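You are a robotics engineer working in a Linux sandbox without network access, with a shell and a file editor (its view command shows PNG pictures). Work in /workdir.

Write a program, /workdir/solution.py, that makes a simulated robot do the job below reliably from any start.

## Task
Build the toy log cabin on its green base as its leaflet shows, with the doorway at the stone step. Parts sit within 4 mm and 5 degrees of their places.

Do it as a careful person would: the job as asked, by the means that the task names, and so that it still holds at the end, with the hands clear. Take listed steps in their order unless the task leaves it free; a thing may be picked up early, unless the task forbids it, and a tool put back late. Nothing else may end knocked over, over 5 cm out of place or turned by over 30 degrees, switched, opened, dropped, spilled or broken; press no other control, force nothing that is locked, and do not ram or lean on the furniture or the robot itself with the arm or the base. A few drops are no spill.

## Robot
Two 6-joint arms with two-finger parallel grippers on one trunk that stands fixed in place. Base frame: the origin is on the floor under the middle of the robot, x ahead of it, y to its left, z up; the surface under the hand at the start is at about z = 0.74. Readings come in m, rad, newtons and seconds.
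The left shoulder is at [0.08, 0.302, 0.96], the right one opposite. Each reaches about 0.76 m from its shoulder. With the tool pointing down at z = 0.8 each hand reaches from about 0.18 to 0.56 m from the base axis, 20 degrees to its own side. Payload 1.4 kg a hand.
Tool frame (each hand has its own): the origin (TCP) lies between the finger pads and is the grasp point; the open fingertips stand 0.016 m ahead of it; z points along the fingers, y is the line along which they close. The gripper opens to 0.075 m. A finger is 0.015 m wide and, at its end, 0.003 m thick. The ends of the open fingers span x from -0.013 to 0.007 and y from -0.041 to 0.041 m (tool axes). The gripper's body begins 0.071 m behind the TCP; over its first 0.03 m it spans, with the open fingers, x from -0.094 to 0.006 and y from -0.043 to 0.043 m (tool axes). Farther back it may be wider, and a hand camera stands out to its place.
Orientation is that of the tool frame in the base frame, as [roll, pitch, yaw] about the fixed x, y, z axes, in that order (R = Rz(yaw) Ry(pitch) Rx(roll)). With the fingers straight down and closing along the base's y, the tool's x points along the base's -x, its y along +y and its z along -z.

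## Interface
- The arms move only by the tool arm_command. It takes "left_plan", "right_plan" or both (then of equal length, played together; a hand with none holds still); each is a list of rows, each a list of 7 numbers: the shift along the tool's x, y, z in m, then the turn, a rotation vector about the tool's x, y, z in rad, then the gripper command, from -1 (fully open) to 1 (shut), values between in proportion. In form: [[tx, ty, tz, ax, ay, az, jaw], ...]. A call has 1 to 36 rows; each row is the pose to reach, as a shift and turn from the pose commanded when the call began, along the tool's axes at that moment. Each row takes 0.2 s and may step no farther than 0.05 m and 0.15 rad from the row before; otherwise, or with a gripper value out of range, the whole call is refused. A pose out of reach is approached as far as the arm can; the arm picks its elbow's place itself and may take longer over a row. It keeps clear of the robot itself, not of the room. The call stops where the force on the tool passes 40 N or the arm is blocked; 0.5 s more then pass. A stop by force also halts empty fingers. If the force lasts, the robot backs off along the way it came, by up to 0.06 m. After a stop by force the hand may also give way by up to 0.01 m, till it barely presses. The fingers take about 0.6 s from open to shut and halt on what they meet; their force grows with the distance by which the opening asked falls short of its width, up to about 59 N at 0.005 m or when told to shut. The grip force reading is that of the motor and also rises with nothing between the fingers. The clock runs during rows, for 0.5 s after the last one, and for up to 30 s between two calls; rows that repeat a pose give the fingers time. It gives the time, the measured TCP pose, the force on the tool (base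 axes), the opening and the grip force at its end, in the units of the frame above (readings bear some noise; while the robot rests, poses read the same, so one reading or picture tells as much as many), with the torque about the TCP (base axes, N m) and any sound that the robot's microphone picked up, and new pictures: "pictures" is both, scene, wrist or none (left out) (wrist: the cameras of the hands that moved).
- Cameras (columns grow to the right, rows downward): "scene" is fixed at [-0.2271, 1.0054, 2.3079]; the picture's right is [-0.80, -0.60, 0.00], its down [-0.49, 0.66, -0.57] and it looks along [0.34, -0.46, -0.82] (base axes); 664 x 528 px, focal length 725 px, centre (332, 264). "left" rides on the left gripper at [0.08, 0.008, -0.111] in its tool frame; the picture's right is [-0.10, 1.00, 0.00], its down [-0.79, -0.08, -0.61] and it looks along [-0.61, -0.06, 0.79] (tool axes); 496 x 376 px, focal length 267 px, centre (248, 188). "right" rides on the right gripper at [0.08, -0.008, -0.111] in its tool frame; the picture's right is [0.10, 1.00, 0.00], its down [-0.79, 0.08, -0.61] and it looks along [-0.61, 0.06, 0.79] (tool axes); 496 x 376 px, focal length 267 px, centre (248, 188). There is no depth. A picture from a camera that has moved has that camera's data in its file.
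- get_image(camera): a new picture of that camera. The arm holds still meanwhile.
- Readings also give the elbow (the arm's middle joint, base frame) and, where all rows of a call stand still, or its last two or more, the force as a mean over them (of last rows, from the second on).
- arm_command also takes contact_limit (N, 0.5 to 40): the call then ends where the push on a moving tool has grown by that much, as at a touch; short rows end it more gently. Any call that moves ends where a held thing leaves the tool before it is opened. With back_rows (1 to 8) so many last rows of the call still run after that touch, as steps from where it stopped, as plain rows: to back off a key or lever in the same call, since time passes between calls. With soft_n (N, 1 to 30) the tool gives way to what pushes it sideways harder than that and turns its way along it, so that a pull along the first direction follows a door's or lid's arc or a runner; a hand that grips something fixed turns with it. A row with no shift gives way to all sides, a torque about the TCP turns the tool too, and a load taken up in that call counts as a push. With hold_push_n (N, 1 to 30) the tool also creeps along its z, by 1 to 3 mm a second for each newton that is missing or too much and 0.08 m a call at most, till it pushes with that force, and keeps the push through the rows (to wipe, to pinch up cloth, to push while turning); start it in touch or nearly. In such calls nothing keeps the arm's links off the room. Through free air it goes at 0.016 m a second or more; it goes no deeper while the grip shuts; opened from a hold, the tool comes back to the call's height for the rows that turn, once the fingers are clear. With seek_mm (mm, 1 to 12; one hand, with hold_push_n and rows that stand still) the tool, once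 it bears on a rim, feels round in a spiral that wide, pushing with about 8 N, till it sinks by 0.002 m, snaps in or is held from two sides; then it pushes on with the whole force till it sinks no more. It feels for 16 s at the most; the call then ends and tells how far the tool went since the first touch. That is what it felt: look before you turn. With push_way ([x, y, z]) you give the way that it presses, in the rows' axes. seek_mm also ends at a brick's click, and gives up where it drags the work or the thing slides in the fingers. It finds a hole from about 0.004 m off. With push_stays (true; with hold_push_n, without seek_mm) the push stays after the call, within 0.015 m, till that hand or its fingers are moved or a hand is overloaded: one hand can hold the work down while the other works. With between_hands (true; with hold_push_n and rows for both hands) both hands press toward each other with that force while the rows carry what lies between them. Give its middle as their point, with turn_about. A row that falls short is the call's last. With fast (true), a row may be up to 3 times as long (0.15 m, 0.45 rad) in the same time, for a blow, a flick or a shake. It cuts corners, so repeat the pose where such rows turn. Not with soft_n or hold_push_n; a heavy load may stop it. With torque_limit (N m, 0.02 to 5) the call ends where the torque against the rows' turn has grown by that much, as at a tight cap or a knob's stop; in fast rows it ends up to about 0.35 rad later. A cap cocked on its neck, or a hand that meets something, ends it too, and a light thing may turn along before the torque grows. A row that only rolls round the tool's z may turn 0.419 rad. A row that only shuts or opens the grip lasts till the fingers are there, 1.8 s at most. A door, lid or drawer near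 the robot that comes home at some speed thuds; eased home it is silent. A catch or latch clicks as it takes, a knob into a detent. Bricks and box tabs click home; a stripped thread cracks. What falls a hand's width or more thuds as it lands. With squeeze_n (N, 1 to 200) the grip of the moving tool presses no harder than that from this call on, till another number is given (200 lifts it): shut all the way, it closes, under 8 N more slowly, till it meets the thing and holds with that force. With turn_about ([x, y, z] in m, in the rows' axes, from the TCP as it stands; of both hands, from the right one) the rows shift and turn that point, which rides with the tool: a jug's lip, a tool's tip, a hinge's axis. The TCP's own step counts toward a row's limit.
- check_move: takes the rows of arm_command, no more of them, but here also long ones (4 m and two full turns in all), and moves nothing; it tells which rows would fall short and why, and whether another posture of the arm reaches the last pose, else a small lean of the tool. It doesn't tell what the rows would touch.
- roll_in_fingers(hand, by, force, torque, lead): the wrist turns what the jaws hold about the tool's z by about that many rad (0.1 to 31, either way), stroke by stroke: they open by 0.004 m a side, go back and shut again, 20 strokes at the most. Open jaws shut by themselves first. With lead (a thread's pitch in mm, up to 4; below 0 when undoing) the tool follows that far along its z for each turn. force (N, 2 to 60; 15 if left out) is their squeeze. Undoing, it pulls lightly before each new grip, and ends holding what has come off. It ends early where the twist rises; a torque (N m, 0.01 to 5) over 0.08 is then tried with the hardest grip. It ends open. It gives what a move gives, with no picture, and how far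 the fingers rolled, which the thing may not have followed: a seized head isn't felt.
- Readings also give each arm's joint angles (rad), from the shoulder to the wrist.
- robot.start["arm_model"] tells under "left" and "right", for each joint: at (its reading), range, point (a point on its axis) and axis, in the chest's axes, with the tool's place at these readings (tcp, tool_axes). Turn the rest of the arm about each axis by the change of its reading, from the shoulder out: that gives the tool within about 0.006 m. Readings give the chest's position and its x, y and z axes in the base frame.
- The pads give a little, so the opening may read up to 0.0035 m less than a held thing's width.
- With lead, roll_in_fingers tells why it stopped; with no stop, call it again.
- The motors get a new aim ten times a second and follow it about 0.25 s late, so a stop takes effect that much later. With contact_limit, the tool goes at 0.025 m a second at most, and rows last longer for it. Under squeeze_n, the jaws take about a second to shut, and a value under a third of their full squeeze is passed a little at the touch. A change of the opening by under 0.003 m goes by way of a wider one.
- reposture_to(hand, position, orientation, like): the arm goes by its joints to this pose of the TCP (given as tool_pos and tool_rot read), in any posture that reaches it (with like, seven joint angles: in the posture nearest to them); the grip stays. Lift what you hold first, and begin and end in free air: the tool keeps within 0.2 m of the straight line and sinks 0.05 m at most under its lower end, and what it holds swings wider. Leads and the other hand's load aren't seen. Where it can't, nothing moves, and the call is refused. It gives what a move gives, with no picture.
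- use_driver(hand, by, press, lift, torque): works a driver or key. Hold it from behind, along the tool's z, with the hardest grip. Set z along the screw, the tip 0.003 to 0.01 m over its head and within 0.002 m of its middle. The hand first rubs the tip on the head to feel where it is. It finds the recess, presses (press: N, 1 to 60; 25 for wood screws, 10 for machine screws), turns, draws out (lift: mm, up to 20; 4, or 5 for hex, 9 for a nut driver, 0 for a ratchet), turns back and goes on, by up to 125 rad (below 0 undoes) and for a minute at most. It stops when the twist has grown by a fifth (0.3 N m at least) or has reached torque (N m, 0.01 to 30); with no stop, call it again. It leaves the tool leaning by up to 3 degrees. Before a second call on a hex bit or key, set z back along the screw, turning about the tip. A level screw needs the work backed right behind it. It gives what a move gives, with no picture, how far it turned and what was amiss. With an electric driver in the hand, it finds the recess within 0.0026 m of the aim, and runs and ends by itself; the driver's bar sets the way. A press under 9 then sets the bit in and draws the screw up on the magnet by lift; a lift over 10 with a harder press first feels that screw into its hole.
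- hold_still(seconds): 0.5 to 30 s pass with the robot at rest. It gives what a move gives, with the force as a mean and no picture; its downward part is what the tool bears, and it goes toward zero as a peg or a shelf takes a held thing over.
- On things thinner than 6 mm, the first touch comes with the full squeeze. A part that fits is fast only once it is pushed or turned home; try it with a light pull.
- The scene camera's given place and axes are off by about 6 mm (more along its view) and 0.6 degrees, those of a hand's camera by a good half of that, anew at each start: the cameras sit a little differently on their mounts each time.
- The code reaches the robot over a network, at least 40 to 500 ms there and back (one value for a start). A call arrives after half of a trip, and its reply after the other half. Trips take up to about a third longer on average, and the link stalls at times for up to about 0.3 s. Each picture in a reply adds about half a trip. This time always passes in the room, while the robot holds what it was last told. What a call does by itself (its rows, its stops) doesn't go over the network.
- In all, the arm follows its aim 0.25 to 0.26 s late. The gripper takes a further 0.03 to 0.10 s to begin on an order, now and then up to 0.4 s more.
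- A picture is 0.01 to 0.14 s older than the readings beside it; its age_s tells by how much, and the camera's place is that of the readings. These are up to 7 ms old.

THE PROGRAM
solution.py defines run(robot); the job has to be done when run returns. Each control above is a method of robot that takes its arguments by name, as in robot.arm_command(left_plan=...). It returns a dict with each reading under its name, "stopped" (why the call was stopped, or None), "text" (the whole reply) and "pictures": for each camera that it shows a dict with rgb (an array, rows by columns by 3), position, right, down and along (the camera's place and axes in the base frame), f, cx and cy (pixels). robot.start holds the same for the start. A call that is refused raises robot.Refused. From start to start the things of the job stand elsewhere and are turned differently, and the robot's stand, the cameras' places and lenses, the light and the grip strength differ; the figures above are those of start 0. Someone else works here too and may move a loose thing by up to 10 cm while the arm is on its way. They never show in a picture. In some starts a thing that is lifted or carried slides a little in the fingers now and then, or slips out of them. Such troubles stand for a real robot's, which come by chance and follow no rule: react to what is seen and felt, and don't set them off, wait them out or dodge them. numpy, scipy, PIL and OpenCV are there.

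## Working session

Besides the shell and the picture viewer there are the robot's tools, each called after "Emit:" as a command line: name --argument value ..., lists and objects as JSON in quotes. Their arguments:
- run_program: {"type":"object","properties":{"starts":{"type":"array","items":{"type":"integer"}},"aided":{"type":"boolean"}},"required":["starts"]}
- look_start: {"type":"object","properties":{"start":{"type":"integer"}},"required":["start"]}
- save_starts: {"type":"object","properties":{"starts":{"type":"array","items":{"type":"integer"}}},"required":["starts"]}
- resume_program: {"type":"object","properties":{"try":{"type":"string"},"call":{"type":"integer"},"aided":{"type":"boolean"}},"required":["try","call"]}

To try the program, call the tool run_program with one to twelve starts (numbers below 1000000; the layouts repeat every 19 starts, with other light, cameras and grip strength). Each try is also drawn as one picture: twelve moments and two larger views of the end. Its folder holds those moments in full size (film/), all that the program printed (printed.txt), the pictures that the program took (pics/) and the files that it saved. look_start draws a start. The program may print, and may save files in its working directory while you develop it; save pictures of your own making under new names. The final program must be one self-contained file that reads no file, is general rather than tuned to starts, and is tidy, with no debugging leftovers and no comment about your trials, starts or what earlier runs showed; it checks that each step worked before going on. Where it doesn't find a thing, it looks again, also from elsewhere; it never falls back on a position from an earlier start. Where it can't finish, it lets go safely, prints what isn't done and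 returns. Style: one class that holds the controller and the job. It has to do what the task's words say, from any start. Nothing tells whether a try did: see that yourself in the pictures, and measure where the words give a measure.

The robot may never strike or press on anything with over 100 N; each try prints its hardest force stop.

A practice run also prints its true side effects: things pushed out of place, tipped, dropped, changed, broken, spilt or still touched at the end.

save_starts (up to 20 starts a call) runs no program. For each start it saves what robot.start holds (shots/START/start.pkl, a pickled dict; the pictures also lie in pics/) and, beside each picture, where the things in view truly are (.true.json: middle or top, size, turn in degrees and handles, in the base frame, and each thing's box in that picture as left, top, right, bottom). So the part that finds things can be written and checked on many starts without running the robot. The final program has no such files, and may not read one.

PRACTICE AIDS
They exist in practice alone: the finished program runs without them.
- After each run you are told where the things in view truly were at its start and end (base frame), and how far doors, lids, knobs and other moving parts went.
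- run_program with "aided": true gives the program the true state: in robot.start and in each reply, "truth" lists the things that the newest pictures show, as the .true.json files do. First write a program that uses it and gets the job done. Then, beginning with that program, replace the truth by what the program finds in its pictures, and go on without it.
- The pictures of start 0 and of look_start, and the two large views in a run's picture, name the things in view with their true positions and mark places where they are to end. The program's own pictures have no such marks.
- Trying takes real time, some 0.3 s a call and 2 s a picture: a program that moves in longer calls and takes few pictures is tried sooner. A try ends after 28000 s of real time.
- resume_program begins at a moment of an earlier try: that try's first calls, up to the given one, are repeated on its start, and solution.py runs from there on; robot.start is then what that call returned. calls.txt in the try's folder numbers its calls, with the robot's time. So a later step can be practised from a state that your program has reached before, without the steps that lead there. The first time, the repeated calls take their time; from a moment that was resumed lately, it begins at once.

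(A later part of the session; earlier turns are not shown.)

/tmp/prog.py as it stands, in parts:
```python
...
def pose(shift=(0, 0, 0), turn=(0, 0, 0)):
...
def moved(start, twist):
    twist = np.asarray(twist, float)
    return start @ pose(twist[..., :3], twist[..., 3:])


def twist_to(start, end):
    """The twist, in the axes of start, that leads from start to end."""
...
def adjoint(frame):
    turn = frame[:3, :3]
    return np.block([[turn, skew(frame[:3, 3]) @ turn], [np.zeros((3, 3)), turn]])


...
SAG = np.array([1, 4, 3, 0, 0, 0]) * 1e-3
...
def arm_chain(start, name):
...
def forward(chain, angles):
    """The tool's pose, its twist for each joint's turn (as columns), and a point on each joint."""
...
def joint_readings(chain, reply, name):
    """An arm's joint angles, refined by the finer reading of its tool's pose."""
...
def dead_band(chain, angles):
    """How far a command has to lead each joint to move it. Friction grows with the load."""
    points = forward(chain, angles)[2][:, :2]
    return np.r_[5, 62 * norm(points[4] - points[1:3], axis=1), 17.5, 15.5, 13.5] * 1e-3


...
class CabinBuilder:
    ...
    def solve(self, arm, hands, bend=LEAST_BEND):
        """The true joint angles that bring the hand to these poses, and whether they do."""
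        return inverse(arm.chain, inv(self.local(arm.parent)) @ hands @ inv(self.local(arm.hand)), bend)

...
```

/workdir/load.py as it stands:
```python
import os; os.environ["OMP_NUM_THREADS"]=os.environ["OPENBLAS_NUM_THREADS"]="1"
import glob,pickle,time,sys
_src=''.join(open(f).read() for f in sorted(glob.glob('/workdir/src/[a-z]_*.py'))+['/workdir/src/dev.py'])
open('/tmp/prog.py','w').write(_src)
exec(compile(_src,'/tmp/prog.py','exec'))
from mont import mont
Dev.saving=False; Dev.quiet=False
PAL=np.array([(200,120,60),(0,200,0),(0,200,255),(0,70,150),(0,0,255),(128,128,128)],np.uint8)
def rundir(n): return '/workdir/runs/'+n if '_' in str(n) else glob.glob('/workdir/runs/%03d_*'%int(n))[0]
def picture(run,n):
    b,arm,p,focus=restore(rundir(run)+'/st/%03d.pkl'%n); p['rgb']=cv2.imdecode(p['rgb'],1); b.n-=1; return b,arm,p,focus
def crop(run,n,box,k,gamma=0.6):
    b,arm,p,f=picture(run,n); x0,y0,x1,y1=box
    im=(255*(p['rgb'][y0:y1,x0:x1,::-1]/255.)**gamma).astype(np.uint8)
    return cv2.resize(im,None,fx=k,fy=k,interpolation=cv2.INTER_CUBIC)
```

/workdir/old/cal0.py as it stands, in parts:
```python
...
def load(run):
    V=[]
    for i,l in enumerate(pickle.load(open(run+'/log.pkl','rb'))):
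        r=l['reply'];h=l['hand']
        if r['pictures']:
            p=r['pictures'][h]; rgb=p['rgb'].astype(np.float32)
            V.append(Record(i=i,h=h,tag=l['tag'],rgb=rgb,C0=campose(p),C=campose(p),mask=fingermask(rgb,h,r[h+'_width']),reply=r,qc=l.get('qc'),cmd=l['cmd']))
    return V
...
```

```bash
cd /workdir; cp -r src src_022; cat sm.py seg.sh; python3 sm.py 022
```

```text
import sys,re,glob
# one line per move: what was planned, how many calls it took, lowerings, centrings, trouble
for run in sys.argv[1:]:
    for d in sorted(glob.glob('/workdir/runs/%s*'%run)):
        L=open(d+'/log.txt').read().split('\n')[:-1]; print('==',d.split('/')[-1],L[-1].split()[:2])
        idx=[i for i,l in enumerate(L) if ' plan ' in l]+[len(L)-1]; out=[]
        for i,j in zip(idx,idx[1:]):
            seg=L[i:j]; c=int(L[j].split()[0][1:])-int(L[i].split()[0][1:]); cnt=lambda t:sum(' '+t in l for l in seg)
            m=re.match(r'c(\d+) p(\d+) plan (\w+) .*?(left|right) (\S+) .*\) (.*)',L[i])
            flags=''.join(' '+t+('x%d'%cnt(t) if cnt(t)>1 else '') for t in ('STOP','SLIPPED','forget','survey') if cnt(t))
            out.append('c%s %s%s %s>%s %dc%s%s%s'%(m[1],m[3][:3],m[4][0].upper(),m[5],m[6].replace('seat ','') if 'seat' in m[6] else 'spot',c,' L%d'%cnt('lower') if cnt('gripped') else ' NOPICK',' C%d'%(cnt('centre')-1) if cnt('centre')>1 else '',flags))
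        print(' | '.join(out))
# seg RUN_startS cFROM cTO [pattern]
seg() { awk -v a=$2 -v b=$3 '{c=substr($1,2)+0; if (c>=a && c<=b) print}' /workdir/runs/$1/log.txt | grep -E " (${4:-plan|fit|refit|new|forget|survey|lower|aim|centre|seated|STOP|SLIPPED|gripped})" | cut -c1-${W:-190}; }
== 022_start1027 ['c457', 'p190']
c15 shoL 1.2>0 25c L1 C2 | c40 lonL 0.3>1 19c L1 | c59 shoL 0.2>2 19c L1 | c78 medR 0.0>3 19c L1 C1 | c97 medR 0.0>4 15c L1 | c112 shoL 1.4>5 13c L1 | c125 lonL 0.3>6 19c L1 C1 | c144 shoL 2.5>7 17c L1 C1 | c161 medR 0.0>8 16c L1 | c177 medR 0.0>9 15c L1 | c192 lonL 0.0>10 3c NOPICK forget survey | c195 lonL 0.0>10 21c L1 | c216 lonL 0.3>11 16c L1 | c232 gabR 0.0>12 27c L1 | c259 gabR 0.0>13 22c L1 | c281 ridL 5.2>14 49c L2 | c330 rooR 1.6>15 31c L2 | c361 rooR 7.5>16 28c L1 C1 forget surveyx3 | c389 chiL 13.7>spot 16c L1 | c405 chiL 0.3>17 52c L3 C1
== 022_start57 ['c393', 'p176']
c17 shoL 0.2>0 12c L1 | c29 shoL 0.2>1 16c L1 | c45 lonL 0.2>2 13c L1 | c58 medL 0.0>3 16c L1 | c74 medL 0.0>4 16c L1 | c90 shoL 0.0>5 14c L1 C1 | c104 shoL 0.0>6 14c L1 C1 | c118 lonL 0.0>7 22c L1 C2 | c140 medR 0.7>8 23c L1 | c163 medR 0.0>9 19c L1 | c182 lonL 0.0>10 3c NOPICK forget survey | c185 lonL 0.0>10 16c L1 | c201 lonL 0.0>11 18c L1 | c219 gabR 1.4>12 17c L1 C1 | c236 gabR 0.0>13 22c L1 C2 | c258 ridL 6.2>14 35c L3 C1 | c293 rooL 0.3>15 32c L2 C2 | c325 rooR 0.3>16 23c L1 C2 | c348 chiL 4.1>17 45c L3 C1
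== 022_start60 ['c746', 'p297']
c26 lonL 1.0>0 18c L1 | c44 shoL 0.2>1 13c L1 | c57 shoL 0.4>2 19c L1 | c76 medR 0.3>3 18c L1 | c94 medR 0.0>4 17c L1 | c111 lonL 0.9>5 20c L1 | c131 shoL 0.3>6 19c L1 C2 | c150 shoL 0.7>7 21c L1 C1 | c171 medR 0.3>8 20c L1 | c191 medR 0.0>9 19c L1 C1 | c210 lonL 0.9>10 20c L1 C1 | c230 lonL 0.0>11 15c L1 | c245 gabR 0.6>12 51c L1 C2 surveyx20 | c296 gabR 0.3>13 52c L5 | c348 gabR 2.0>13 18c L1 C1 | c366 ridL 12.2>spot 24c L2 | c390 ridR 0.2>14 57c L2 | c447 ridR 2.2>14 34c L1 | c481 ridL 1.0>14 119c L7 C2 | c600 rooR 3.7>15 41c L2 | c641 rooR 5.8>15 51c L2 C2 | c692 rooR 0.8>16 20c L1 C2 | c712 chiL 0.8>17 34c L2 C1
== 022_start61 ['c458', 'p208']
c17 lonR 0.4>0 18c L1 | c35 shoL 4.9>1 15c L1 | c50 shoL 0.4>2 19c L1 C2 | c69 medR 0.0>3 18c L1 C1 | c87 medR 0.0>4 19c L1 C1 | c106 lonR 0.3>5 20c L1 C2 | c126 shoL 4.9>6 24c L2 C1 | c150 shoL 1.0>7 16c L1 | c166 medR 0.0>8 17c L1 C1 | c183 medR 0.0>9 27c L1 C1 | c210 lonR 1.0>10 33c L1 C1 forget surveyx11 | c243 lonL 1.0>11 28c L1 | c271 gabR 0.0>12 20c L1 C1 | c291 gabR 0.0>13 24c L1 C2 | c315 ridL 8.3>spot 17c L1 | c332 ridR 0.0>14 55c L2 C2 forget surveyx8 | c387 rooR 2.3>15 15c L1 | c402 rooR 7.1>spot 14c L1 | c416 rooR 0.0>16 19c L1 C1 | c435 chiR 1.0>17 23c L2
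== 022_start63 ['c454', 'p196']
c23 shoL 5.1>0 17c L1 | c40 shoL 0.5>1 13c L1 | c53 lonR 0.2>2 21c L1 | c74 medR 0.0>3 11c L1 | c85 medR 0.3>4 15c L1 | c100 shoL 5.3>5 21c L2 | c121 shoL 0.8>6 17c L1 | c138 lonL 0.3>7 19c L1 C2 | c157 medR 0.3>8 25c L1 C1 | c182 medR 0.3>9 13c L1 | c195 lonL 1.2>10 16c L1 | c211 lonL 0.3>11 21c L1 | c232 gabR 0.0>12 22c L1 C1 | c254 gabR 2.6>13 45c L2 C2 | c299 ridR 14.9>spot 15c L1 | c314 ridR 0.8>14 34c L2 C1 | c348 rooR 5.2>15 19c L1 | c367 rooR 0.0>16 19c L1 C1 | c386 chiL 2.0>17 30c L1 | c416 chiR 0.3>17 38c L2 C1
== 022_start64 ['c450', 'p193']
c15 shoL 0.2>0 15c L1 | c30 shoL 0.4>1 14c L1 forget survey | c44 lonL 0.2>2 18c L1 | c62 medR 0.0>3 23c L1 C1 | c85 medR 0.0>4 19c L1 forget survey | c104 shoL 0.0>5 14c L1 | c118 shoL 2.5>6 17c L1 | c135 lonL 0.0>7 16c L1 | c151 medR 0.1>8 23c L1 C2 | c174 medR 0.0>9 15c L1 | c189 lonL 0.0>10 22c L1 C2 | c211 lonL 0.0>11 16c L1 | c227 gabR 0.3>12 24c L1 C1 | c251 gabR 0.4>13 27c L1 C2 | c278 ridL 5.4>14 31c L1 | c309 ridR 0.0>14 46c L2 C1 | c355 rooR 2.2>15 30c L2 C1 | c385 rooL 8.9>spot 19c L1 forget survey | c404 rooL 0.0>16 24c L1 C1 forget survey | c428 chiL 1.5>17 22c L2 C1
```

```bash
cd /workdir && . ./seg.sh; seg 022_start60 296 692 "plan|lower|aim|BLOCKED|centre|seated|gripped"
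```

```text
c296 p144 plan gable right 0.3 [0.375, -0.542] (-14, 0, 0, 20, 0, 0) seat 13
c299 p145 gripped 17.7 of 17.8
c308 p149 lower [0.379, -0.549] [-0.3 -0.9  3.7  0.5  0.  -0.1] 0.3
c308 p149 aim 0 [0.379, -0.549] [-0.75, 0.25]
c315 p152 lower [-0.149, -0.62] [-1.6 -1.6  5.1  0.7 -0.1 -0.3] 0.27
c315 p152 aim 0 [-0.899, -0.37] [1.25, 0.5]
c328 p157 lower [-0.101, -0.266] [-0.9 -0.9  4.   0.3 -0.   0. ] 0.3
c328 p157 aim 0 [1.149, 0.234] [-1.5, 0.5]
c337 p161 lower [-0.243, 0.057] [-2.3 -1.4  7.5  0.8  0.9 -0.3] 0.3
c337 p161 aim 0 [-1.743, 0.557] [1.5, 0.5]
c345 p165 lower [-0.536, 0.391] [-2.4 -0.1  3.7 -0.1  0.9 -0.2] 0.29
c348 p167 seated long log [ 0.6 -0.6 -0.6 -1.8 -0.4  0.2] [-1.032, -0.198] 0.9
c348 p167 seated long log [-0.4 -0.   0.1  0.5  1.  -0. ] [1.36, -0.642] 1.0
c348 p167 plan gable right 2.0 [0.473, -0.16] (-14, 0, 0, 0, 0, 0) seat 13
c351 p168 gripped 17.6 of 17.8
c361 p172 lower [-0.196, -0.072] [ 0.7  0.6 -0.4  2.2 -0.2 -0.1] 0.91
c361 p172 centre [-0.7 -1.2  0.  -0.   0.   0.1]
c363 p173 centre [ 0.6 -0.2  0.  -0.  -0.   0.2]
c365 p174 seated gable [ 0.6  1.  -0.7 -0.3 -0.3 -0.5] [-0.942, -0.552] 0.84
c365 p174 seated gable [-0.8 -0.6 -0.3 -0.   0.2 -0.1] [-0.086, -0.367] 0.85
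c366 p175 seated gable [ 0.4  0.8 -0.3 -0.5 -0.1 -0.3] [-0.346, -0.173] 0.69
c366 p175 seated gable [-0.6 -0.6 -0.3  0.   0.2 -0.2] [-0.199, -0.43] 0.98
c366 p175 plan ridge beam left 12.2 [0.642, 0.049] (-14, 0, 0, 45, 0, 30) [0.39, -0.16]
c371 p176 gripped 11.3 of 12.0
c381 p180 lower [-2.819, 0.716] [-4.2  4.9  8.4 -0.   2.8  0.3] 0.42
c381 p180 aim 0 [-2.819, 0.716] [0.25, 0.0]
c388 p183 lower [-1.643, -0.577] [-4.2  3.4  7.6  0.6  1.8  0.6] 0.5
c390 p184 plan ridge beam right 0.2 [0.396, -0.163] (-14, 0, 0, 10, 0, 0) seat 14
c394 p185 gripped 11.4 of 12.0
c417 p191 lower [-1.071, 0.266] [-2.2  1.  14.  -2.9 -1.2  0.1] 0.42
c417 p191 aim 0 [-1.071, 0.266] [0.0, -0.25]
c438 p195 BLOCKED
c444 p198 lower [-1.015, 0.788] [-1.   0.8  0.9  0.1  0.3  0. ] 0.83
c447 p200 seated gable [ 1.1  0.8 -0.2 -0.4 -0.2  0. ] [-0.371, -0.124] 0.78
c447 p200 seated gable [-0.9 -0.5 -0.3 -0.2  0.3 -0. ] [-0.039, -0.512] 0.97
c447 p200 plan ridge beam right 2.2 [0.472, -0.16] (-14, 0, 0, 10, 0, 0) seat 14
c450 p201 gripped 11.1 of 12.0
c473 p206 BLOCKED
c478 p209 lower [-1.602, -0.472] [-1.4 -0.7  0.9  0.6  0.1 -0.1] 0.83
c481 p211 seated gable [ 1.1  0.7 -0.3 -0.5 -0.1  0.1] [-0.388, -0.206] 0.76
c481 p211 seated gable [-0.8 -0.6 -0.3 -0.2  0.6 -0.1] [0.276, -0.607] 0.98
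c481 p211 plan ridge beam left 1.0 [0.392, -0.16] (-14, 0, 0, 30, 0, 0) seat 14
c487 p213 gripped 11.5 of 12.0
c504 p218 lower [0.122, 0.021] [ 0.6  0.7  7.5  2.2 -0.5  0.2] 0.66
c513 p221 lower [0.027, -0.02] [-0.2  0.   3.   2.1 -0.3  0.1] 0.38
c513 p221 aim 1 [0.027, -0.02] [-1.25, 0.0]
c521 p224 lower [0.155, 0.458] [ 0.   0.4  4.1  2.6 -0.3 -0. ] 0.38
c521 p224 aim 1 [-1.095, 0.458] [1.5, 0.0]
c532 p227 lower [0.329, 0.102] [-0.2 -0.2  3.9  2.5 -0.6 -0. ] 0.31
c532 p227 aim 1 [1.829, 0.102] [-1.75, 0.0]
c547 p231 lower [0.039, 0.002] [ 0.   0.6  8.4  3.5 -0.3  0.1] 0.39
c567 p235 lower [-0.331, 0.406] [-0.2  0.5  4.1  3.5 -0.5 -0.1] 0.35
c567 p235 aim 1 [-2.081, 0.406] [0.75, 0.0]
c591 p240 lower [-0.097, 0.455] [-0.1  0.4  3.1  4.3 -0.3 -0. ] 0.38
c591 p240 centre [-2.2  1.9 -0.  -0.   0.   0.8]
c593 p241 centre [-2.   1.1 -0.  -0.   0.  -0.3]
c595 p242 centre [-1.9  1.6 -0.  -0.   0.   0.4]
c599 p244 seated ridge beam [ 0.9 -1.  -0.8 -0.1  0.3  0.3] [-0.436, -1.002] 0.85
c600 p245 seated ridge beam [ 1.7 -0.8 -0.4  0.  -0.3  0.4] [-0.529, 0.029] 0.86
c600 p245 plan roof panel right 3.7 [0.647, -0.419] (0, 0, 90, 50, 0, 0) seat 15
c604 p246 gripped 5.1 of 5.4
c622 p251 lower [-0.35, 0.386] [ 3.1 -0.3  5.7  0.8 -1.6 -0.4] 0.61
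c622 p251 aim 0 [-0.35, 0.386] [0.25, -0.75]
c633 p255 BLOCKED
c638 p258 lower [1.077, -1.048] [ 1.4 -1.3  0.4  0.1  0.  -0.2] 0.64
c641 p260 seated ridge beam [ 1.2 -1.6 -1.6  0.5 -0.3 -0.2] [-1.491, -0.883] 0.72
c641 p260 plan roof panel right 5.8 [0.429, -0.198] (0, 0, 90, 50, 0, 0) seat 15
c644 p261 gripped 5.2 of 5.4
c664 p267 lower [0.858, -0.216] [ 7.7  0.8 13.3 -0.4 -1.7  0.3] 0.65
c664 p267 aim 0 [0.858, -0.216] [-0.5, 0.25]
c684 p272 lower [0.503, 0.007] [ 2.7  0.5  4.1  0.2 -0.   0. ] 0.8
c684 p272 centre [-2.   3.2 -0.  -0.   0.  -0.1]
c686 p273 centre [-5.9  7.4 -0.  -0.   0.  -0.1]
c688 p274 centre [-4.2  5.2 -0.  -0.   0.  -0.2]
c692 p276 seated roof panel [ 0.8 -0.5  0.7 -0.3  0.   0.1] [0.341, 0.42] 0.59
c692 p276 plan roof panel right 0.8 [0.65, -0.177] (0, 0, 90, 30, 0, 0) seat 16
```

```bash
cd /workdir && . ./seg.sh; seg 022_start64 278 355 "plan|lower|aim|BLOCKED|centre|seated|gripped"; echo; seg 022_start63 386 454 "plan|lower|aim|BLOCKED|centre|seated|gripped"
```

```text
c278 p128 seated gable [-1.9 -0.4 -0.  -0.2  0.1  0.2] [0.015, -0.11] 0.9
c278 p128 plan ridge beam left 5.4 [0.726, 0.405] (-30, 0, 0, 40, 0, 0) seat 14
c284 p129 gripped 11.3 of 12.0
c299 p134 BLOCKED
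c306 p137 lower [-0.496, -0.219] [-0.4 -1.5  2.6 -0.5 -0.  -0.2] 0.67
c309 p139 seated gable [-0.5  0.2 -0.2 -0.5  0.  -0.2] [-0.211, -0.224] 0.88
c309 p139 seated gable [-0.7 -0.1 -0.6 -0.7  0.   0.4] [-0.531, -0.536] 0.6
c309 p139 plan ridge beam right 0.0 [0.388, -0.161] (-14, 0, 0, 10, 0, 0) seat 14
c313 p140 gripped 11.7 of 12.0
c336 p146 lower [0.118, -0.138] [0.1 0.9 7.1 2.9 1.1 0.2] 0.87
c350 p149 lower [0.138, 0.248] [-1.   1.3 -1.2  4.3  1.3  0.2] 0.87
c350 p149 centre [ 0.7 -1.7  0.  -0.  -0.  -0.1]
c352 p150 centre [ 0.7 -1.1  0.  -0.  -0.   0.2]
c354 p151 seated ridge beam [-0.4  0.4 -0.1 -0.  -0.1 -0.3] [-0.14, -0.012] 0.93
c355 p152 seated ridge beam [-0.2 -0.  -1.  -0.6 -0.2 -0.3] [-1.12, -0.799] 0.88
c355 p152 plan roof panel right 2.2 [0.566, -0.231] (0, 0, 90, 40, 0, 0) seat 15

c386 p172 seated roof panel [-0.7  0.4 -0.4  0.3  0.1  0. ] [-0.163, -0.182] 0.83
c386 p172 seated roof panel [-1.6 -0.4  0.6  0.4  0.2  0.2] [0.766, 0.259] 0.76
c386 p172 plan chimney left 2.0 [0.634, 0.244] (0, 0, 0, 30, 0, 0) seat 17
c393 p174 gripped 25.7 of 26.0
c408 p179 BLOCKED
c413 p182 lower [-1.593, 0.2] [-1.7 -0.   0.8  0.5  0.2  0.2] 0.92
c416 p184 seated roof panel [-0.9  0.6 -0.3  0.3  0.3 -0.2] [0.216, -0.228] 0.85
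c416 p184 seated roof panel [-1.4 -0.5  0.4  0.2  0.5  0.1] [0.747, -0.26] 0.67
c416 p184 plan chimney right 0.3 [0.349, -0.039] (0, 0, 0, 20, 0, 0) seat 17
c420 p185 gripped 25.6 of 26.0
c438 p191 lower [-0.559, -0.967] [-1.8 -1.1  7.8 -0.5  2.2  0.5] 0.96
c448 p193 lower [-0.942, -0.835] [-2.  -0.9  0.4 -0.5  2.9  0.5] 0.96
c448 p193 centre [ 2.9  0.9 -0.   0.  -0.  -0.5]
c450 p194 centre [ 0.4 -0.1 -0.   0.  -0.  -0. ]
c452 p195 seated roof panel [-0.9  1.1 -0.1 -0.3  0.  -0.1] [0.265, 0.219] 0.8
c452 p195 seated roof panel [-1.5 -0.5  0.1 -0.4 -0.2  0. ] [-0.156, 0.135] 0.59
c452 p195 seated chimney [ 0.1  0.  -0.2 -0.   0.5  0.2] [0.] 0.97
c453 p196 seated roof panel [-0.8  1.7 -0.1 -0.  -0.1  0.2] [0.09, 0.626] 0.9
c453 p196 seated roof panel [-1.8  0.6  1.8  1.   0.4  0.5] [2.015, 1.069] 0.75
c453 p196 seated chimney [-0.2  0.1 -0.6 -1.   1.4 -0.1] [-0.4] 0.86
```

```bash
cd /workdir && . ./seg.sh; W=150 seg 022_start60 450 473 "miss|drive|seen|BLOCKED"; echo; W=150 seg 022_start63 394 408 "miss|drive|seen|BLOCKED"
```

```text
c451 p201 drive 6 [-1 -1 -1  1  0 -1] [-1.  -2.2  0.5 -3.2 -0.  -2.9] 
c451 p202 seen right 0.4s [-0.7  0.3  0.2  0.  -0.1  0.1] held [ 0.3 -0.1  0.1  0.3 -0.2 -0.3]
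c452 p202 drive 26 [ 1  1  1 -1 -1 -1] [  2.3  11.9  12.5 -12.   -0.2  -0.2] 
c452 p203 seen right 1.6s [ 0.4 -1.1 -0.3  0.2  0.  -0. ] held [ 0.7  0.2 -0.   0.2  0.5 -0.4]
c452 p203 miss [-3.3  0.8 -9.5  1.6  1.  -0.1] [-8.3  5.7 -4.8  1.9  2.3 -0.2]
c452 p203 miss [-3.3  0.8 -9.5  1.6  1.  -0.1] [-8.3  5.7 -4.8  1.9  2.3 -0.2]
c453 p203 drive 4 [ 0  1  0 -1 -1  1] [-0.  20.5 -0.  10.3  0.6  2.6] 
c453 p203 miss [-0.6  0.4  5.6  2.8  1.3  0.3] [ 0.2 -0.8  2.8  1.8  1.   1.1]
c454 p203 drive 2 [ 0 -1  0  0 -1 -1] [-0.   9.9 -0.   0.  -0.4  0.7] 
c454 p203 miss [ 2.  -1.9  0.5  2.2  0.6  0.1] [ 3.8 -5.6  0.3  1.6  0.7  0.3]
c455 p203 drive 2 [ 0  0  0  1  0 -1] [-0.   0.  -0.  13.2  0.  -3.6] 
c455 p203 miss [-0.6  0.4 -1.9  2.6  1.1 -0.2] [-1.5  1.9 -0.9  2.1  1.6 -0.8]
c456 p203 drive 2 [ 0  1  0 -1  0  1] [ 0.   9.4 -0.   5.4  0.  -1. ] 
c456 p203 miss [ 0.2 -0.4  2.2  2.8  1.3  0.1] [ 0.9 -1.8  1.1  2.   1.4  0.3]
c457 p203 drive 2 [ 0 -1  0  1  0 -1] [-0.   4.  -0.  10.6  0.  -0.2] 
c457 p203 miss [ 0.3 -0.5 -2.6  2.6  1.1 -0. ] [-0.  -0.6 -1.3  2.2  1.7 -0.1]
c458 p203 drive 1 [0 0 0 0 0 0] [ 0.  0. -0.  0. -0.  0.] 
c458 p204 seen right 0.5s [ 0.3  1.   0.8 -0.2  0.1  0. ] held [-0.1  0.1  0.1  0.3  0.2 -0.4]
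c458 p204 miss [ 2.6 -1.1 -5.5  2.3  1.1 -0. ] [ 3.4 -1.2 -2.7  2.1  1.9 -0. ]
c458 p204 miss [ 2.6 -1.1 -5.5  2.3  1.1 -0. ] [ 3.4 -1.2 -2.7  2.1  1.9 -0. ]
c459 p204 drive 2 [0 1 0 1 1 0] [-0.  14.6 -0.   9.3 -0.9 -0. ] 
c459 p204 miss [0.1 0.1 3.  3.2 2.2 0. ] [ 0.9 -0.9  1.5  2.2  2.5 -0. ]
c460 p204 drive 2 [ 0 -1  0  0  0  0] [-0.   3.1 -0.   0.  -0.   0. ] 
c460 p204 miss [ 2.8 -2.4 -4.1  2.4  1.4 -0. ] [ 4.  -5.3 -2.1  2.1  2.2  0. ]
c461 p204 drive 2 [0 1 0 1 0 0] [ 0.  12.8 -0.   8.5  0.  -0. ] 
c461 p204 miss [ 1.4 -1.   0.8  3.1  2.2 -0. ] [ 2.7 -3.   0.4  2.4  2.7 -0.1]
c462 p204 drive 2 [-1  0  0  1 -1 -1] [ 5.5 -0.  -0.   3.   4.9  2.5] 
c462 p204 miss [ 2.5  0.2 -2.3  3.7  1.3 -0.2] [ 4.   1.3 -1.2  3.   1.9 -0.6]
c463 p204 drive 2 [0 1 0 1 1 1] [ 0.  11.6 -0.   8.   0.4  0.4] 
c463 p204 miss [0.  0.4 2.4 4.  2.4 0.1] [0.6 0.2 1.2 2.9 2.7 0.5]
c464 p204 drive 2 [ 0  0  0  0  0 -1] [-0.   0.  -0.   0.  -0.  -2.7] 
c464 p204 miss [ 3.  -2.7 -3.3  3.2  1.5 -0.2] [ 4.6 -6.4 -1.7  2.7  2.3 -0.7]
c465 p204 drive 2 [0 1 0 1 0 0] [ 0.  19.  -0.  15.1 -0.  -0. ] 
c466 p204 drive 1 [0 0 0 0 0 0] [-0.  0. -0.  0.  0.  0.] 
c466 p205 seen right 0.5s [ 1.8  1.3  3.4 -0.4  0.6  0. ] held [-0.   0.1  0.2  0.3  0.2 -0.4]
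c466 p205 miss [ 2.6 -2.1 -3.1  3.6  2.1 -0.3] [ 4.1 -5.  -1.5  3.   2.9 -1.3]
c466 p205 miss [ 2.6 -2.1 -3.1  3.6  2.1 -0.3] [ 4.1 -5.  -1.5  3.   2.9 -1.3]
c467 p205 drive 4 [ 0 -1  1 -1 -1  1] [ -0.   15.5 -33.7   9.4  -0.9   0.1] 
c467 p205 miss [ 4.8 -3.1 -2.   3.4  1.6  0.3] [ 8.3 -8.2 -1.   2.8  2.2  1.4]
c468 p205 drive 2 [ 0 -1  1 -1  1 -1] [-0.   3.1 -2.6 -2.   3.2  1.7] 
c468 p205 miss [ 2.4 -2.1 -0.4  3.5  2.1  0.3] [ 4.4 -5.9 -0.2  2.7  2.6  1.1]
c469 p205 drive 2 [0 0 1 1 0 0] [-0.   0.   9.2  3.1 -0.   0. ] 
c469 p205 miss [-0.1  1.2  3.1  4.4  2.7  0.3] [0.6 2.3 1.5 3.2 3.  1.2]
c470 p205 drive 2 [ 0 -1  0 -1  1 -1] [-0.  -1.1 -0.  -2.4  2.2 -1.4] 
c470 p205 miss [ 4.7 -5.2 -7.3  2.5  1.3 -0.1] [  6.8 -12.2  -3.6   2.4   2.3  -0.2]
c471 p205 drive 2 [ 0  1  1  1 -1  1] [  0.   26.  -28.3  20.7  -1.7   3.6] 
c471 p205 miss [1.  0.1 5.2 4.6 2.8 0.3] [ 3.1 -1.5  2.6  3.2  2.9  1.1]
c472 p205 drive 2 [ 0 -1  1 -1  0  0] [ 0.   0.9 -4.   2.9  0.   0. ] 
c472 p205 miss [ 2.1 -1.2 -1.7  3.6  2.1  0.3] [ 3.4 -3.  -0.9  2.9  2.8  1.1]
c473 p205 drive 1 [0 0 0 0 0 0] [-0.  0. -0.  0. -0. -0.] 
c473 p206 seen right 0.4s [ 0.  -0.1 -0.1  0.1  0.   0.1] held [ 0.   0.1  0.1  0.2  0.1 -0.4]
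c473 p206 miss [  6.7  -6.  -10.9   2.3   0.9   0.3] [  9.6 -13.3  -5.4   2.5   2.2   1.2]
c473 p206 BLOCKED

c394 p174 drive 6 [ 1 -1 -1  1  1  1] [  2.  -12.   20.6 -18.5  -0.2   1. ] 
c394 p175 seen left 0.1s [ 0.  0. -0.  0.  0.  0.] held [ 0.4  0.2  0.2  0.4  1.2 -0.3]
c395 p175 drive 35 [ 1  1 -1 -1 -1 -1] [  1.   25.5 -31.4 -17.6  -3.   -7. ] 
c395 p176 seen left 0.5s [ 2.   2.6  0.7 -0.1  0.1  0.1] held [ 0.2  0.3  0.1  0.4  1.3 -0.3]
c395 p176 miss [ -3.1  -8.3 -11.7  -1.1   0.4   0.3] [ -4.9 -18.2  -5.8  -0.2  -0.3   0.2]
c395 p176 miss [ -3.1  -8.3 -11.7  -1.1   0.4   0.3] [ -4.9 -18.2  -5.8  -0.2  -0.3   0.2]
c396 p176 drive 4 [ 0  1  1  1 -1  1] [-0.  -2.   8.3  2.2  4.5 -1.6] 
c396 p176 miss [ 2.1  0.8  1.6  1.6 -1.2  0.2] [ 4.9  1.6  0.8  0.7 -0.5  0.1]
c397 p176 drive 2 [ 0  0  0 -1  0  1] [-0.   0.  -0.   0.5  0.  -0.6] 
c397 p176 miss [-0.3 -0.5 -0.1  1.5 -0.7 -0.6] [-0.7 -1.3 -0.   0.8 -0.4 -0.3]
c398 p176 drive 2 [0 0 0 0 0 1] [-0.  -0.   0.  -0.   0.   2.3] 
c398 p176 miss [-1.4 -0.9 -0.5  1.6 -0.4 -1.1] [-3.4 -2.2 -0.3  0.8 -0.2 -0.6]
c399 p176 drive 2 [ 0  0  0  1 -1 -1] [-0.   0.   0.   4.9 -3.1  2.8] 
c399 p176 miss [ 0.8  1.5  0.3  1.8 -0.8  0.3] [ 1.8  3.7  0.2  0.9 -0.4  0.1]
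c400 p176 drive 2 [ 0  0  0 -1  0 -1] [-0.   0.  -0.   1.3 -0.  -0.5] 
c400 p176 miss [-1.2 -0.9 -0.3  1.1 -0.4  1. ] [-2.8 -2.2 -0.1  0.6 -0.2  0.5]
c401 p176 drive 2 [0 0 0 0 1 1] [-0.  -0.   0.  -0.  -1.4 -6.2] 
c401 p176 miss [-2.8 -2.  -1.2  1.3 -0.2 -0.8] [-6.7 -4.8 -0.6  0.7 -0.1 -0.4]
c402 p176 drive 2 [ 0  0  0  1  0 -1] [ 0.  -0.   0.  -6.5 -0.  -1.9] 
c403 p176 drive 1 [0 0 0 0 0 0] [-0. -0. -0.  0. -0. -0.] 
c403 p177 seen left 0.4s [-0.6  0.2 -1.6 -0.1 -0.1  0. ] held [ 0.2  0.3  0.1  0.4  1.1 -0.3]
c403 p177 miss [ -3.1  -2.8 -10.2   0.6   0.3  -0.3] [-5.3 -4.8 -5.1  0.7 -0.2 -0.1]
c403 p177 miss [ -3.1  -2.8 -10.2   0.6   0.3  -0.3] [-5.3 -4.8 -5.1  0.7 -0.2 -0.1]
c404 p177 drive 4 [0 1 1 0 0 1] [-0.  -1.4 19.7  0.  -0.  -0.9] 
c404 p177 miss [ 3.1  2.7  5.4  2.6 -1.7 -0.8] [ 6.5  5.6  2.7  1.1 -0.6 -0.4]
c405 p177 drive 2 [ 0 -1  0 -1  0 -1] [ 0.   8.2 -0.   6.3  0.   0.8] 
c405 p177 miss [-0.2 -0.1  0.8  1.6 -0.8 -0.4] [-0.7 -0.5  0.4  0.8 -0.4 -0.2]
c406 p177 drive 1 [0 0 0 0 0 0] [-0.  0.  0. -0. -0. -0.] 
c406 p178 seen left 0.5s [ 1.   0.7  2.   0.   0.1 -0. ] held [ 0.2  0.3  0.1  0.3  1.1 -0.3]
c406 p178 miss [ 1.2  0.6 10.1  2.3 -1.6 -0.3] [ 0.5 -0.8  5.   0.8 -0.4 -0.2]
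c406 p178 miss [ 1.2  0.6 10.1  2.3 -1.6 -0.3] [ 0.5 -0.8  5.   0.8 -0.4 -0.2]
c407 p178 drive 4 [ 0 -1  0  0 -1 -1] [ 0.   2.  -0.   0.   0.2 -3.1] 
c407 p178 miss [-0.2  0.1 -0.9  1.4 -0.6  0.4] [-0.4  0.5 -0.5  0.7 -0.3  0.2]
c408 p178 drive 1 [0 0 0 0 0 0] [-0. -0.  0. -0. -0.  0.] 
c408 p179 seen left 0.5s [-0.6  0.2 -0.7 -0.  -0.1  0.1] held [ 0.2  0.3  0.1  0.4  1.  -0.3]
c408 p179 miss [ 1.6  1.8  2.4  1.7 -1.1  0.5] [ 3.5  4.   1.2  0.8 -0.4  0.3]
c408 p179 BLOCKED
```

```bash
cd /workdir && cat > jt.py <<'E'
import pickle,sys,numpy as np
np.set_printoptions(precision=3,suppress=True,linewidth=200)
C=pickle.load(open('runs/%s/calls.pkl'%sys.argv[1],'rb')); a,b=map(int,sys.argv[2:4]); t=0
for n,name,kw,r in C:
    if a<=n<=b:
        h='left' if 'left_plan' in kw else 'right'; rows=np.array(kw.get(h+'_plan',[[0]*7]))
        print(n,len(rows),'dt %.1f'%(r['clock']-t),np.array(r[h+'_joint angles'])[[0,1,3,4,5,6]],np.array(r[h+'_tool_pos'])*1000,r[h+'_contact_force'],(rows[-1,:3]*1000).round(1))
    t=r['clock']
E
python3 jt.py 022_start60 451 473; python3 jt.py 022_start63 394 408; python3 jt.py 022_start64 285 299;  python3 jt.py 022_start60 622 633
```

```text
451 6 dt 2.0 [0.333 0.7   1.597 0.677 1.658 0.22 ] [ 449.8 -170.1  799.9] [-1.9, 0.2, -4.7] [-15.   -4.7 -49. ]
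452 26 dt 6.6 [ 0.639  0.958  0.724  1.351  1.466 -0.941] [461.3 -24.3 900.1] [3.6, 2.4, 2.6] [-35.8 144.6 -75.3]
453 4 dt 3.3 [ 0.637  0.998  0.707  1.344  1.456 -0.934] [462.7 -21.9 885.1] [-13.7, -9.9, -4.1] [-2.4 -4.1 12.9]
454 2 dt 1.2 [ 0.637  0.993  0.691  1.346  1.456 -0.939] [465.5 -20.  891.2] [-2.2, -1.4, -4.6] [ -4.5  -1.4 -30.7]
455 2 dt 1.4 [ 0.637  0.997  0.679  1.372  1.457 -0.944] [462.8 -22.9 892.9] [-10.9, -8.4, -5.3] [ 9.5  4.9 13.9]
456 2 dt 1.2 [ 0.637  1.011  0.67   1.37   1.457 -0.937] [463.6 -22.  888.5] [-10.9, -8.4, -2.0] [-3.1 -6.8 14.1]
457 2 dt 1.1 [ 0.637  1.007  0.654  1.384  1.457 -0.941] [463.9 -22.1 894.1] [-2.6, -2.7, -5.1] [ -1.5   3.2 -32. ]
458 1 dt 1.0 [ 0.637  1.011  0.637  1.389  1.457 -0.939] [465.6 -20.7 897. ] [-10.9, -7.9, -3.6] [ 2.  -0.2 15.3]
459 2 dt 1.8 [ 0.635  1.037  0.621  1.403  1.464 -0.939] [464.6 -23.1 888.5] [-15.1, -9.9, -3.2] [ 8.   2.2 13.9]
460 2 dt 1.1 [ 0.635  1.03   0.599  1.41   1.463 -0.939] [467.3 -21.  896.9] [11.6, 8.2, 0.6] [ -9.9  -4.6 -31.6]
461 2 dt 1.2 [ 0.637  1.054  0.578  1.428  1.463 -0.939] [465.6 -21.6 890.6] [-6.0, -3.9, 0.2] [ 9.7  7.7 31.3]
462 2 dt 1.2 [ 0.632  1.052  0.567  1.438  1.443 -0.944] [465.2 -21.  893.8] [-2.8, -0.2, -0.7] [ -2.   -1.8 -11.3]
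463 2 dt 1.1 [ 0.634  1.07   0.555  1.45   1.456 -0.939] [464.3 -23.  888.8] [-12.2, -9.0, -2.9] [ 5.3  0.6 10.6]
464 2 dt 1.2 [ 0.634  1.072  0.531  1.454  1.454 -0.946] [467.8 -20.8 894.5] [-9.2, -5.7, -2.8] [-6.7 -2.7 -9.4]
465 2 dt 1.1 [ 0.634  1.098  0.503  1.48   1.454 -0.946] [464.9 -22.2 888.9] [-13.3, -9.5, -2.6] [ 4.2  4.1 10. ]
466 1 dt 1.0 [ 0.634  1.098  0.463  1.491  1.454 -0.946] [468.7 -19.5 897.7] [-10.0, -7.4, -1.9] [ -4.8  -3.6 -10.1]
467 4 dt 2.3 [ 0.634  1.091  0.478  1.47   1.449 -0.932] [470.1 -17.4 897.6] [12.5, 8.9, 2.1] [-11.2  -4.1 -20.5]
468 2 dt 1.2 [ 0.634  1.079  0.51   1.459  1.456 -0.934] [469.1 -19.7 895.8] [0.2, 0.2, -2.2] [ 5.7 -4.1 -0.8]
469 2 dt 1.2 [ 0.632  1.08   0.522  1.468  1.452 -0.934] [465.2 -22.  891.6] [-5.3, -2.4, -2.1] [ 9.5 13.7 19.9]
470 2 dt 1.4 [ 0.632  1.072  0.496  1.459  1.457 -0.941] [472.2 -18.5 902.5] [12.4, 9.1, 3.2] [-11.1 -14.7 -27.1]
471 2 dt 1.1 [ 0.634  1.107  0.485  1.485  1.452 -0.934] [465.7 -21.2 888.2] [2.8, 2.5, 4.8] [12.7 21.9 38.2]
472 2 dt 1.2 [ 0.635  1.079  0.51   1.464  1.454 -0.934] [467.2 -19.6 896.1] [13.2, 10.3, 1.8] [-10.7 -10.6 -33.3]
473 1 dt 1.0 [ 0.634  1.084  0.468  1.475  1.454 -0.934] [471.3 -16.7 904.1] [-9.1, -6.1, -2.0] [ 3.8  3.4 12. ]
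394 6 dt 2.1 [0.124 1.133 0.77  0.763 1.838 0.506] [644.9 250.1 818.4] [-0.5, 0.1, -4.8] [-35.8  -5.7 -51.5]
395 35 dt 8.6 [ 0.597  0.997  0.538  1.119  1.237 -0.66 ] [512.  -42.  944.2] [5.5, -3.0, 1.7] [ 164.2 -207.9 -215.7]
396 4 dt 2.5 [ 0.595  1.014  0.552  1.143  1.222 -0.651] [503.6 -39.2 929.1] [1.5, 0.3, 3.4] [ 28.7 -16.8  21.3]
397 2 dt 1.2 [ 0.595  1.014  0.546  1.131  1.223 -0.632] [506.2 -41.1 931.5] [9.2, -4.6, 3.7] [-20.9  11.6 -17.5]
398 2 dt 1.3 [ 0.595  1.009  0.553  1.122  1.223 -0.621] [506.9 -41.5 932.9] [-4.7, 3.3, -1.9] [ 2.9 -2.5 -1.9]
399 2 dt 1.4 [ 0.593  1.009  0.553  1.14   1.215 -0.651] [504.1 -39.4 931.3] [-2.8, 1.2, -2.6] [ 2.7 -5.  -1.4]
400 2 dt 1.5 [ 0.593  1.016  0.543  1.134  1.215 -0.665] [507.1 -40.6 931.4] [10.5, -7.2, 3.8] [-5.8 10.3  0.8]
401 2 dt 1.3 [ 0.593  1.012  0.546  1.121  1.223 -0.628] [509.  -41.4 932.5] [9.2, -5.5, 2.6] [ 6.2 -2.3 -0.7]
402 2 dt 1.4 [ 0.593  1.014  0.553  1.129  1.223 -0.641] [506.3 -39.7 929.8] [7.6, -4.8, 1.7] [ 2.5 -3.7 -0.8]
403 1 dt 1.2 [ 0.593  1.005  0.529  1.134  1.223 -0.641] [509.  -41.1 941.3] [-1.6, 2.1, -0.4] [-3.1  2.1  2.2]
404 4 dt 2.4 [ 0.593  1.018  0.565  1.136  1.223 -0.63 ] [503.  -37.3 923.1] [-11.5, 8.3, 0.1] [15.3 -3.9 18.5]
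405 2 dt 1.4 [ 0.593  1.014  0.553  1.127  1.223 -0.639] [506.9 -40.  929.5] [8.6, -5.6, 0.3] [-28.4   6.9 -34.2]
406 1 dt 1.2 [ 0.593  1.016  0.578  1.117  1.223 -0.639] [505.2 -38.9 921.4] [3.9, -1.6, -0.5] [14.3 -5.7 14. ]
407 4 dt 2.4 [ 0.593  0.997  0.569  1.122  1.218 -0.654] [505.8 -40.  934.1] [10.5, -6.2, 0.7] [-13.8  -2.1 -18.7]
408 1 dt 1.2 [ 0.593  0.997  0.586  1.122  1.218 -0.653] [503.5 -38.5 929.1] [4.2, -2.8, 0.3] [12.3  0.4 14.1]
285 5 dt 1.6 [-0.084  1.297  0.599  0.62   1.876  0.298] [685.  390.  794.3] [-1.1, 0.3, -4.4] [-42.9  -1.1 -45.5]
286 34 dt 8.0 [ 0.52   0.431  1.695  0.672  0.995 -0.997] [400.6  36.3 894.2] [-0.4, 0.1, 3.5] [ 277.5 -161.4 -338.1]
287 4 dt 1.8 [ 0.52   0.429  1.784  0.534  0.977 -0.983] [401.2  32.7 877.6] [6.7, -2.2, 0.2] [2.6 3.4 5.6]
288 2 dt 1.0 [ 0.52   0.429  1.784  0.524  0.991 -0.986] [404.7  33.5 877.5] [2.0, -1.0, -0.5] [ 0.1 10.5 -3.4]
289 2 dt 0.9 [ 0.52   0.428  1.784  0.524  0.997 -0.984] [404.8  33.7 877.7] [5.2, -1.1, -4.0] [-5.3 -1.6 -8.8]
290 1 dt 0.8 [ 0.522  0.428  1.784  0.524  0.997 -0.984] [404.7  33.5 877.4] [4.2, -1.7, -0.5] [ 5.2 -4.6  8.6]
291 4 dt 5.8 [ 0.476  0.412  1.785  0.572  0.972 -1.021] [406.6  50.8 881.9] [4.3, -2.6, -2.8] [  4.9  -1.3 -20.8]
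292 2 dt 0.9 [ 0.476  0.414  1.784  0.579  0.969 -1.021] [404.7  50.6 881. ] [-4.0, 1.4, 1.9] [11.2 -2.5 16.8]
293 2 dt 1.0 [ 0.476  0.414  1.785  0.578  0.965 -1.025] [404.8  50.2 881.6] [1.7, -0.5, -0.9] [-12.    6.9  -8.3]
294 2 dt 1.0 [ 0.476  0.414  1.785  0.576  0.962 -1.023] [405.   49.7 881.9] [-1.8, 0.9, -1.3] [-0.6 -0.5 -0.2]
295 2 dt 1.0 [ 0.476  0.414  1.785  0.574  0.962 -1.021] [405.5  49.2 882.2] [-0.8, 0.4, -0.4] [ 2.8  2.4 -0.9]
296 1 dt 0.8 [ 0.476  0.412  1.785  0.574  0.962 -1.023] [405.3  49.2 882.2] [3.6, -1.2, -1.1] [ 2.9 -5.  -0.6]
297 2 dt 5.6 [ 0.476  0.417  1.785  0.555  0.965 -1.012] [408.7  47.8 881.5] [-1.3, 1.0, 3.3] [9.3 4.6 9.9]
298 2 dt 1.0 [ 0.476  0.415  1.785  0.567  0.965 -1.012] [405.9  49.2 881.2] [1.6, -1.3, -0.4] [-5.4 -8.2 -9.4]
299 1 dt 0.8 [ 0.478  0.415  1.785  0.578  0.965 -1.018] [404.   49.5 880.8] [1.7, -0.6, -1.2] [-2.9  4.1 -0.1]
622 7 dt 2.2 [0.579 1.243 0.278 1.401 1.777 0.562] [507.8 -20.6 873.2] [2.1, 0.8, -0.4] [ -8.2   0.7 -19.3]
623 19 dt 5.3 [0.576 1.094 0.536 1.3   1.77  0.56 ] [499.1 -27.3 882.2] [4.1, 4.2, -2.9] [  1.5 -10.8 -30. ]
624 2 dt 2.0 [0.583 1.1   0.531 1.264 1.789 0.545] [506.6 -21.9 882.3] [-2.3, -2.1, -0.8] [-8.3 11.9 19.4]
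625 2 dt 1.1 [0.581 1.098 0.534 1.26  1.782 0.543] [506.4 -21.4 882.2] [3.6, 2.4, -0.4] [10.6 -3.2 -0.9]
626 2 dt 1.1 [0.581 1.098 0.532 1.269 1.778 0.543] [505.  -21.8 882.1] [-1.8, -0.5, -0.9] [ 0.9 -0.  -0.1]
627 1 dt 1.0 [0.581 1.1   0.52  1.276 1.78  0.543] [506.  -21.9 884.9] [-2.5, -1.9, -1.7] [-5.2 -0.4  0.9]
628 2 dt 2.0 [0.581 1.108 0.522 1.276 1.775 0.552] [504.  -21.3 879.5] [-4.0, -3.7, 1.0] [15.3  0.1 18.3]
629 1 dt 1.1 [0.581 1.115 0.487 1.288 1.777 0.55 ] [507.3 -20.1 885.2] [-1.6, -1.1, -0.4] [-12.5   0.4 -16.9]
630 2 dt 1.7 [0.581 1.107 0.504 1.278 1.773 0.548] [507.  -19.9 884.9] [12.3, 8.4, -0.2] [ -9.3   3.7 -17.6]
631 2 dt 1.2 [0.581 1.108 0.503 1.278 1.78  0.55 ] [507.7 -20.9 884.9] [12.2, 8.3, 0.5] [-3.  -4.6  1. ]
632 2 dt 1.2 [0.581 1.101 0.522 1.269 1.777 0.55 ] [506.1 -20.2 883.2] [5.5, 4.1, -2.0] [ 3.   4.8 -0.9]
633 1 dt 1.0 [0.581 1.107 0.485 1.278 1.777 0.55 ] [510.3 -18.  890.1] [-8.5, -6.6, -2.2] [ 6.6 -3.7 14. ]
```

```bash
cd /workdir && cat > ee.py <<'E'
from load import *
np.set_printoptions(precision=2,suppress=True,linewidth=200)
def series(d):
    S=pickle.load(open(d+'/start.pkl','rb')); C=pickle.load(open(d+'/calls.pkl','rb')); out={}
    for h in ('left','right'):
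        ch=arm_chain(S,h); q=joint_readings(ch,S,h); T=forward(ch,q)[0]; R=[]
        for n,name,kw,r in C:
            if name=='reposture_to' and kw['hand']==h:
                a,b,c=pose(turn=np.diag(kw['orientation'])); T=pose(kw['position'])@c@b@a
            elif h+'_plan' in kw: T=moved(T,kw[h+'_plan'][-1][:6])
            else: continue
            m=joint_readings(ch,r,h); q=m.copy()
            for _ in range(8):
                t,J,_=forward(ch,q); q=q+np.linalg.solve(J,twist_to(t,T))
            t,J,_=forward(ch,m); w=np.r_[t[:3,:3].T@r[h+'_contact_force'],t[:3,:3].T@r[h+'_moment']]
            R.append(dict(n=n,q=q,m=m,tau=J.T@w,J=J,t=t,T=T,w=r[h+'_width']))
        out[h]=R
    return out
if __name__=='__main__':
    for d in sorted(glob.glob('runs/%s*'%sys.argv[1])):
        for h,R in series(d).items():
            e=np.array([r['q']-r['m'] for r in R]); tau=np.array([r['tau'] for r in R]); ok=np.array([r['m'][2]>1 for r in R])
            K=[np.polyfit(e[ok,j],tau[ok,j],1) for j in range(6)]
            print(d[-9:],h,len(R),'K',np.array([k[0] for k in K]),'off',np.array([k[1]/k[0]*1e3 for k in K]).round(1),'res',np.array([np.std((tau[ok,j]-np.polyval(K[j],e[ok,j]))/K[j][0])*1e3 for j in range(6)]).round(1))
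E
python3 ee.py 022
```

```text
start1027 left 278 K [-40.95 -22.19 -80.85 -12.01  -1.73  -6.94] off [ -0.2  -5.5  -1.4 -14.3  28.5  -3.6] res [  6.9  40.6  13.8  93.6 106.6  20.8]
start1027 right 179 K [-38.52 -15.71 -91.91  -5.51  -4.67  -5.8 ] off [ 0.7  8.7  6.6 55.6  4.2 -1.4] res [  6.7  55.2  13.1 219.8  30.4  26.9]
2_start57 left 281 K [-41.61 -21.07 -87.81  -6.69  -2.08  -7.55] off [  1.   -7.   -1.2 -35.9   9.7  -0.3] res [  7.   30.9  10.8 143.1  87.   15.5]
2_start57 right 112 K [-46.63 -13.49 -78.22 -17.98  -6.23  -7.75] off [-1.5  6.3  4.3 13.3  5.4  0.8] res [ 7.9 59.6 18.4 72.6 27.9 27.1]
2_start60 left 353 K [ -45.39  -18.64 -108.04  -10.07   -6.66   -5.84] off [  1.5  -7.8  -1.9 -25.7   0.4   7.3] res [  9.2  48.7  11.1 132.2  41.   34.6]
2_start60 right 393 K [ -44.62  -27.26 -104.87    7.72   -2.64   -8.27] off [ 3.  -4.6 -3.2 35.9  0.1  4.9] res [  5.9  32.6   9.2 144.9  73.5  16.8]
2_start61 left 144 K [ -35.39   -5.69 -106.95  -14.86   -2.37   -8.9 ] off [  1.4 -27.6  -1.9 -14.8  -2.8   0.6] res [  8.9 186.7  10.6  99.3  64.9  22.5]
2_start61 right 314 K [-39.19 -16.63 -92.88  -5.46  -5.44  -6.72] off [ 1.5  8.4  6.  47.7 -2.   0. ] res [  6.8  65.2  15.7 256.8  24.1  22.7]
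2_start63 left 163 K [ -58.08  -16.04 -115.98   -8.26   -2.68   -4.79] off [  0.4  -6.3   0.1 -10.1  13.5  -5.7] res [  5.5  69.8  11.8 172.2  58.   38.1]
2_start63 right 291 K [ -30.08  -24.6  -101.62   -3.57   -2.47   -8.23] off [-2.8  5.9  3.6 34.5 21.2 -4.1] res [ 11.5  42.3  10.6 362.   69.8  17.6]
2_start64 left 237 K [-21.31 -16.95 -91.02   4.3   -5.49  -4.61] off [  2.2   5.5   4.1 -17.6  -1.7   1.6] res [ 15.5  50.6  12.  261.1  31.2  34.6]
2_start64 right 213 K [-42.7  -21.21 -99.38  -0.87  -2.62  -6.76] off [  0.5  -3.9  -1.  -57.9   4.7   0.3] res [   5.6   40.1   10.4 1223.1   50.9   18.9]
```

```bash
cd /workdir && cat > ee2.py <<'E'
from ee import *
for d in sorted(glob.glob('runs/%s*'%sys.argv[1])):
    S=pickle.load(open(d+'/start.pkl','rb'))
    for h,R in series(d).items():
        ch=arm_chain(S,h); A=[];y=[];N=[];Jn=[]
        for p,r in zip(R,R[1:]):
            e=r['q']-r['m']+SAG; band=dead_band(ch,r['m']); mv=r['m']-p['m']
            M=np.linalg.solve(r['J'],adjoint(inv(r['t'])@pose((.42,0,.85))))
            for j in range(6):
                if abs(mv[j])>.006 and abs(mv).max()<.25:
                    s=[2.5,7,6,4,2.5,2.5][j]*1e-3
                    A.append(M[j]/s); y.append((np.sign(mv[j])*band[j]-e[j])/s); N.append(r['n']); Jn.append(j)
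        A,y,N=map(np.array,(A,y,N)); out=[]
        for sel in np.array_split(np.arange(len(y)),3)+[np.arange(len(y))]:
            w=np.ones(len(sel))
            for _ in range(6):
                x=np.linalg.solve(A[sel].T*w@A[sel]+np.eye(6)/.005**2,A[sel].T*w@y[sel]); w=1/(1+((y[sel]-A[sel]@x)/2)**2)
            out.append((x*1e3).round(1))
        print(d[-9:],h,len(y),*[o[:3] for o in out[:3]],'all',out[3],'mad %.2f>%.2f'%(np.mean(np.minimum(abs(y),4)),np.mean(np.minimum(abs(y-A@x),4))))
E
python3 ee2.py 022
```

```text
start1027 left 272 [1.6 0.3 1.1] [ 0.7  1.7 -0.6] [1.7 1.7 0.4] all [ 1.7  1.2  0.2 -1.2 -1.3  4.5] mad 1.35>1.32
start1027 right 197 [ 0.4 -0.3  0.3] [-0.2  0.9  1.3] [ 0.1 -1.7 -0.6] all [ 0.3  0.1  0.5 -1.3 -5.6  1.3] mad 1.63>1.53
2_start57 left 285 [1.3 1.  0.5] [-0.4  0.1 -0.7] [ 1.3  1.  -0.2] all [ 0.7  0.6 -0.1  1.1 -2.1  1.6] mad 1.14>1.12
2_start57 right 103 [ 0.2 -0.3  1.1] [0.6 0.1 1.2] [-0.  -0.3 -0.5] all [ 0.2 -0.3  0.5  2.4 -0.4 -1.9] mad 1.04>0.99
2_start60 left 275 [-0.1 -0.5 -0.8] [ 1.  -0.3  0.9] [-0.2 -0.5  0.1] all [ 0.4 -0.5  0.2  4.6 -5.  -2.3] mad 1.24>1.13
2_start60 right 516 [ 0.4  0.5 -0.1] [1.  2.2 1.1] [ 0.6  0.3 -0.4] all [ 1.1  1.2  0.7 -0.2 -2.7 -0.7] mad 1.93>1.40
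2_start61 left 127 [ 0.7  1.  -0.1] [-0.2  1.   0.1] [0.7 0.1 0.6] all [0.4 0.9 0.1 0.7 2.5 1.7] mad 1.27>1.17
2_start61 right 343 [-0.1  0.5  1.6] [-0.7  0.7 -0.3] [-2.3  0.4 -0.7] all [-0.7  0.7  0.7  2.4 -0.6  0.5] mad 1.40>1.35
2_start63 left 231 [ 0.4 -0.3  0.4] [-0.8 -0.4  0.2] [-2.5 -0.  -0.8] all [-0.6 -0.3 -0.1  1.6  0.2 -0.3] mad 1.56>1.54
2_start63 right 383 [-1.1 -0.6 -1.3] [-0.  -1.3 -1.3] [-2.  -1.9 -2.4] all [-1.3 -1.4 -1.9 -2.9  4.6 -0.5] mad 1.58>1.48
2_start64 left 251 [-0.4  0.4  0.4] [-1.4 -0.2  0.2] [0.  0.3 0.9] all [-0.8  0.3  0.3 -0.4  1.9  0.6] mad 1.15>1.06
2_start64 right 216 [-1.3  2.4  1.3] [ 0.8 -1.   0.9] [1.2 2.4 1. ] all [ 0.5  0.8  1.2  1.1 -1.  -0.2] mad 1.33>1.17
```

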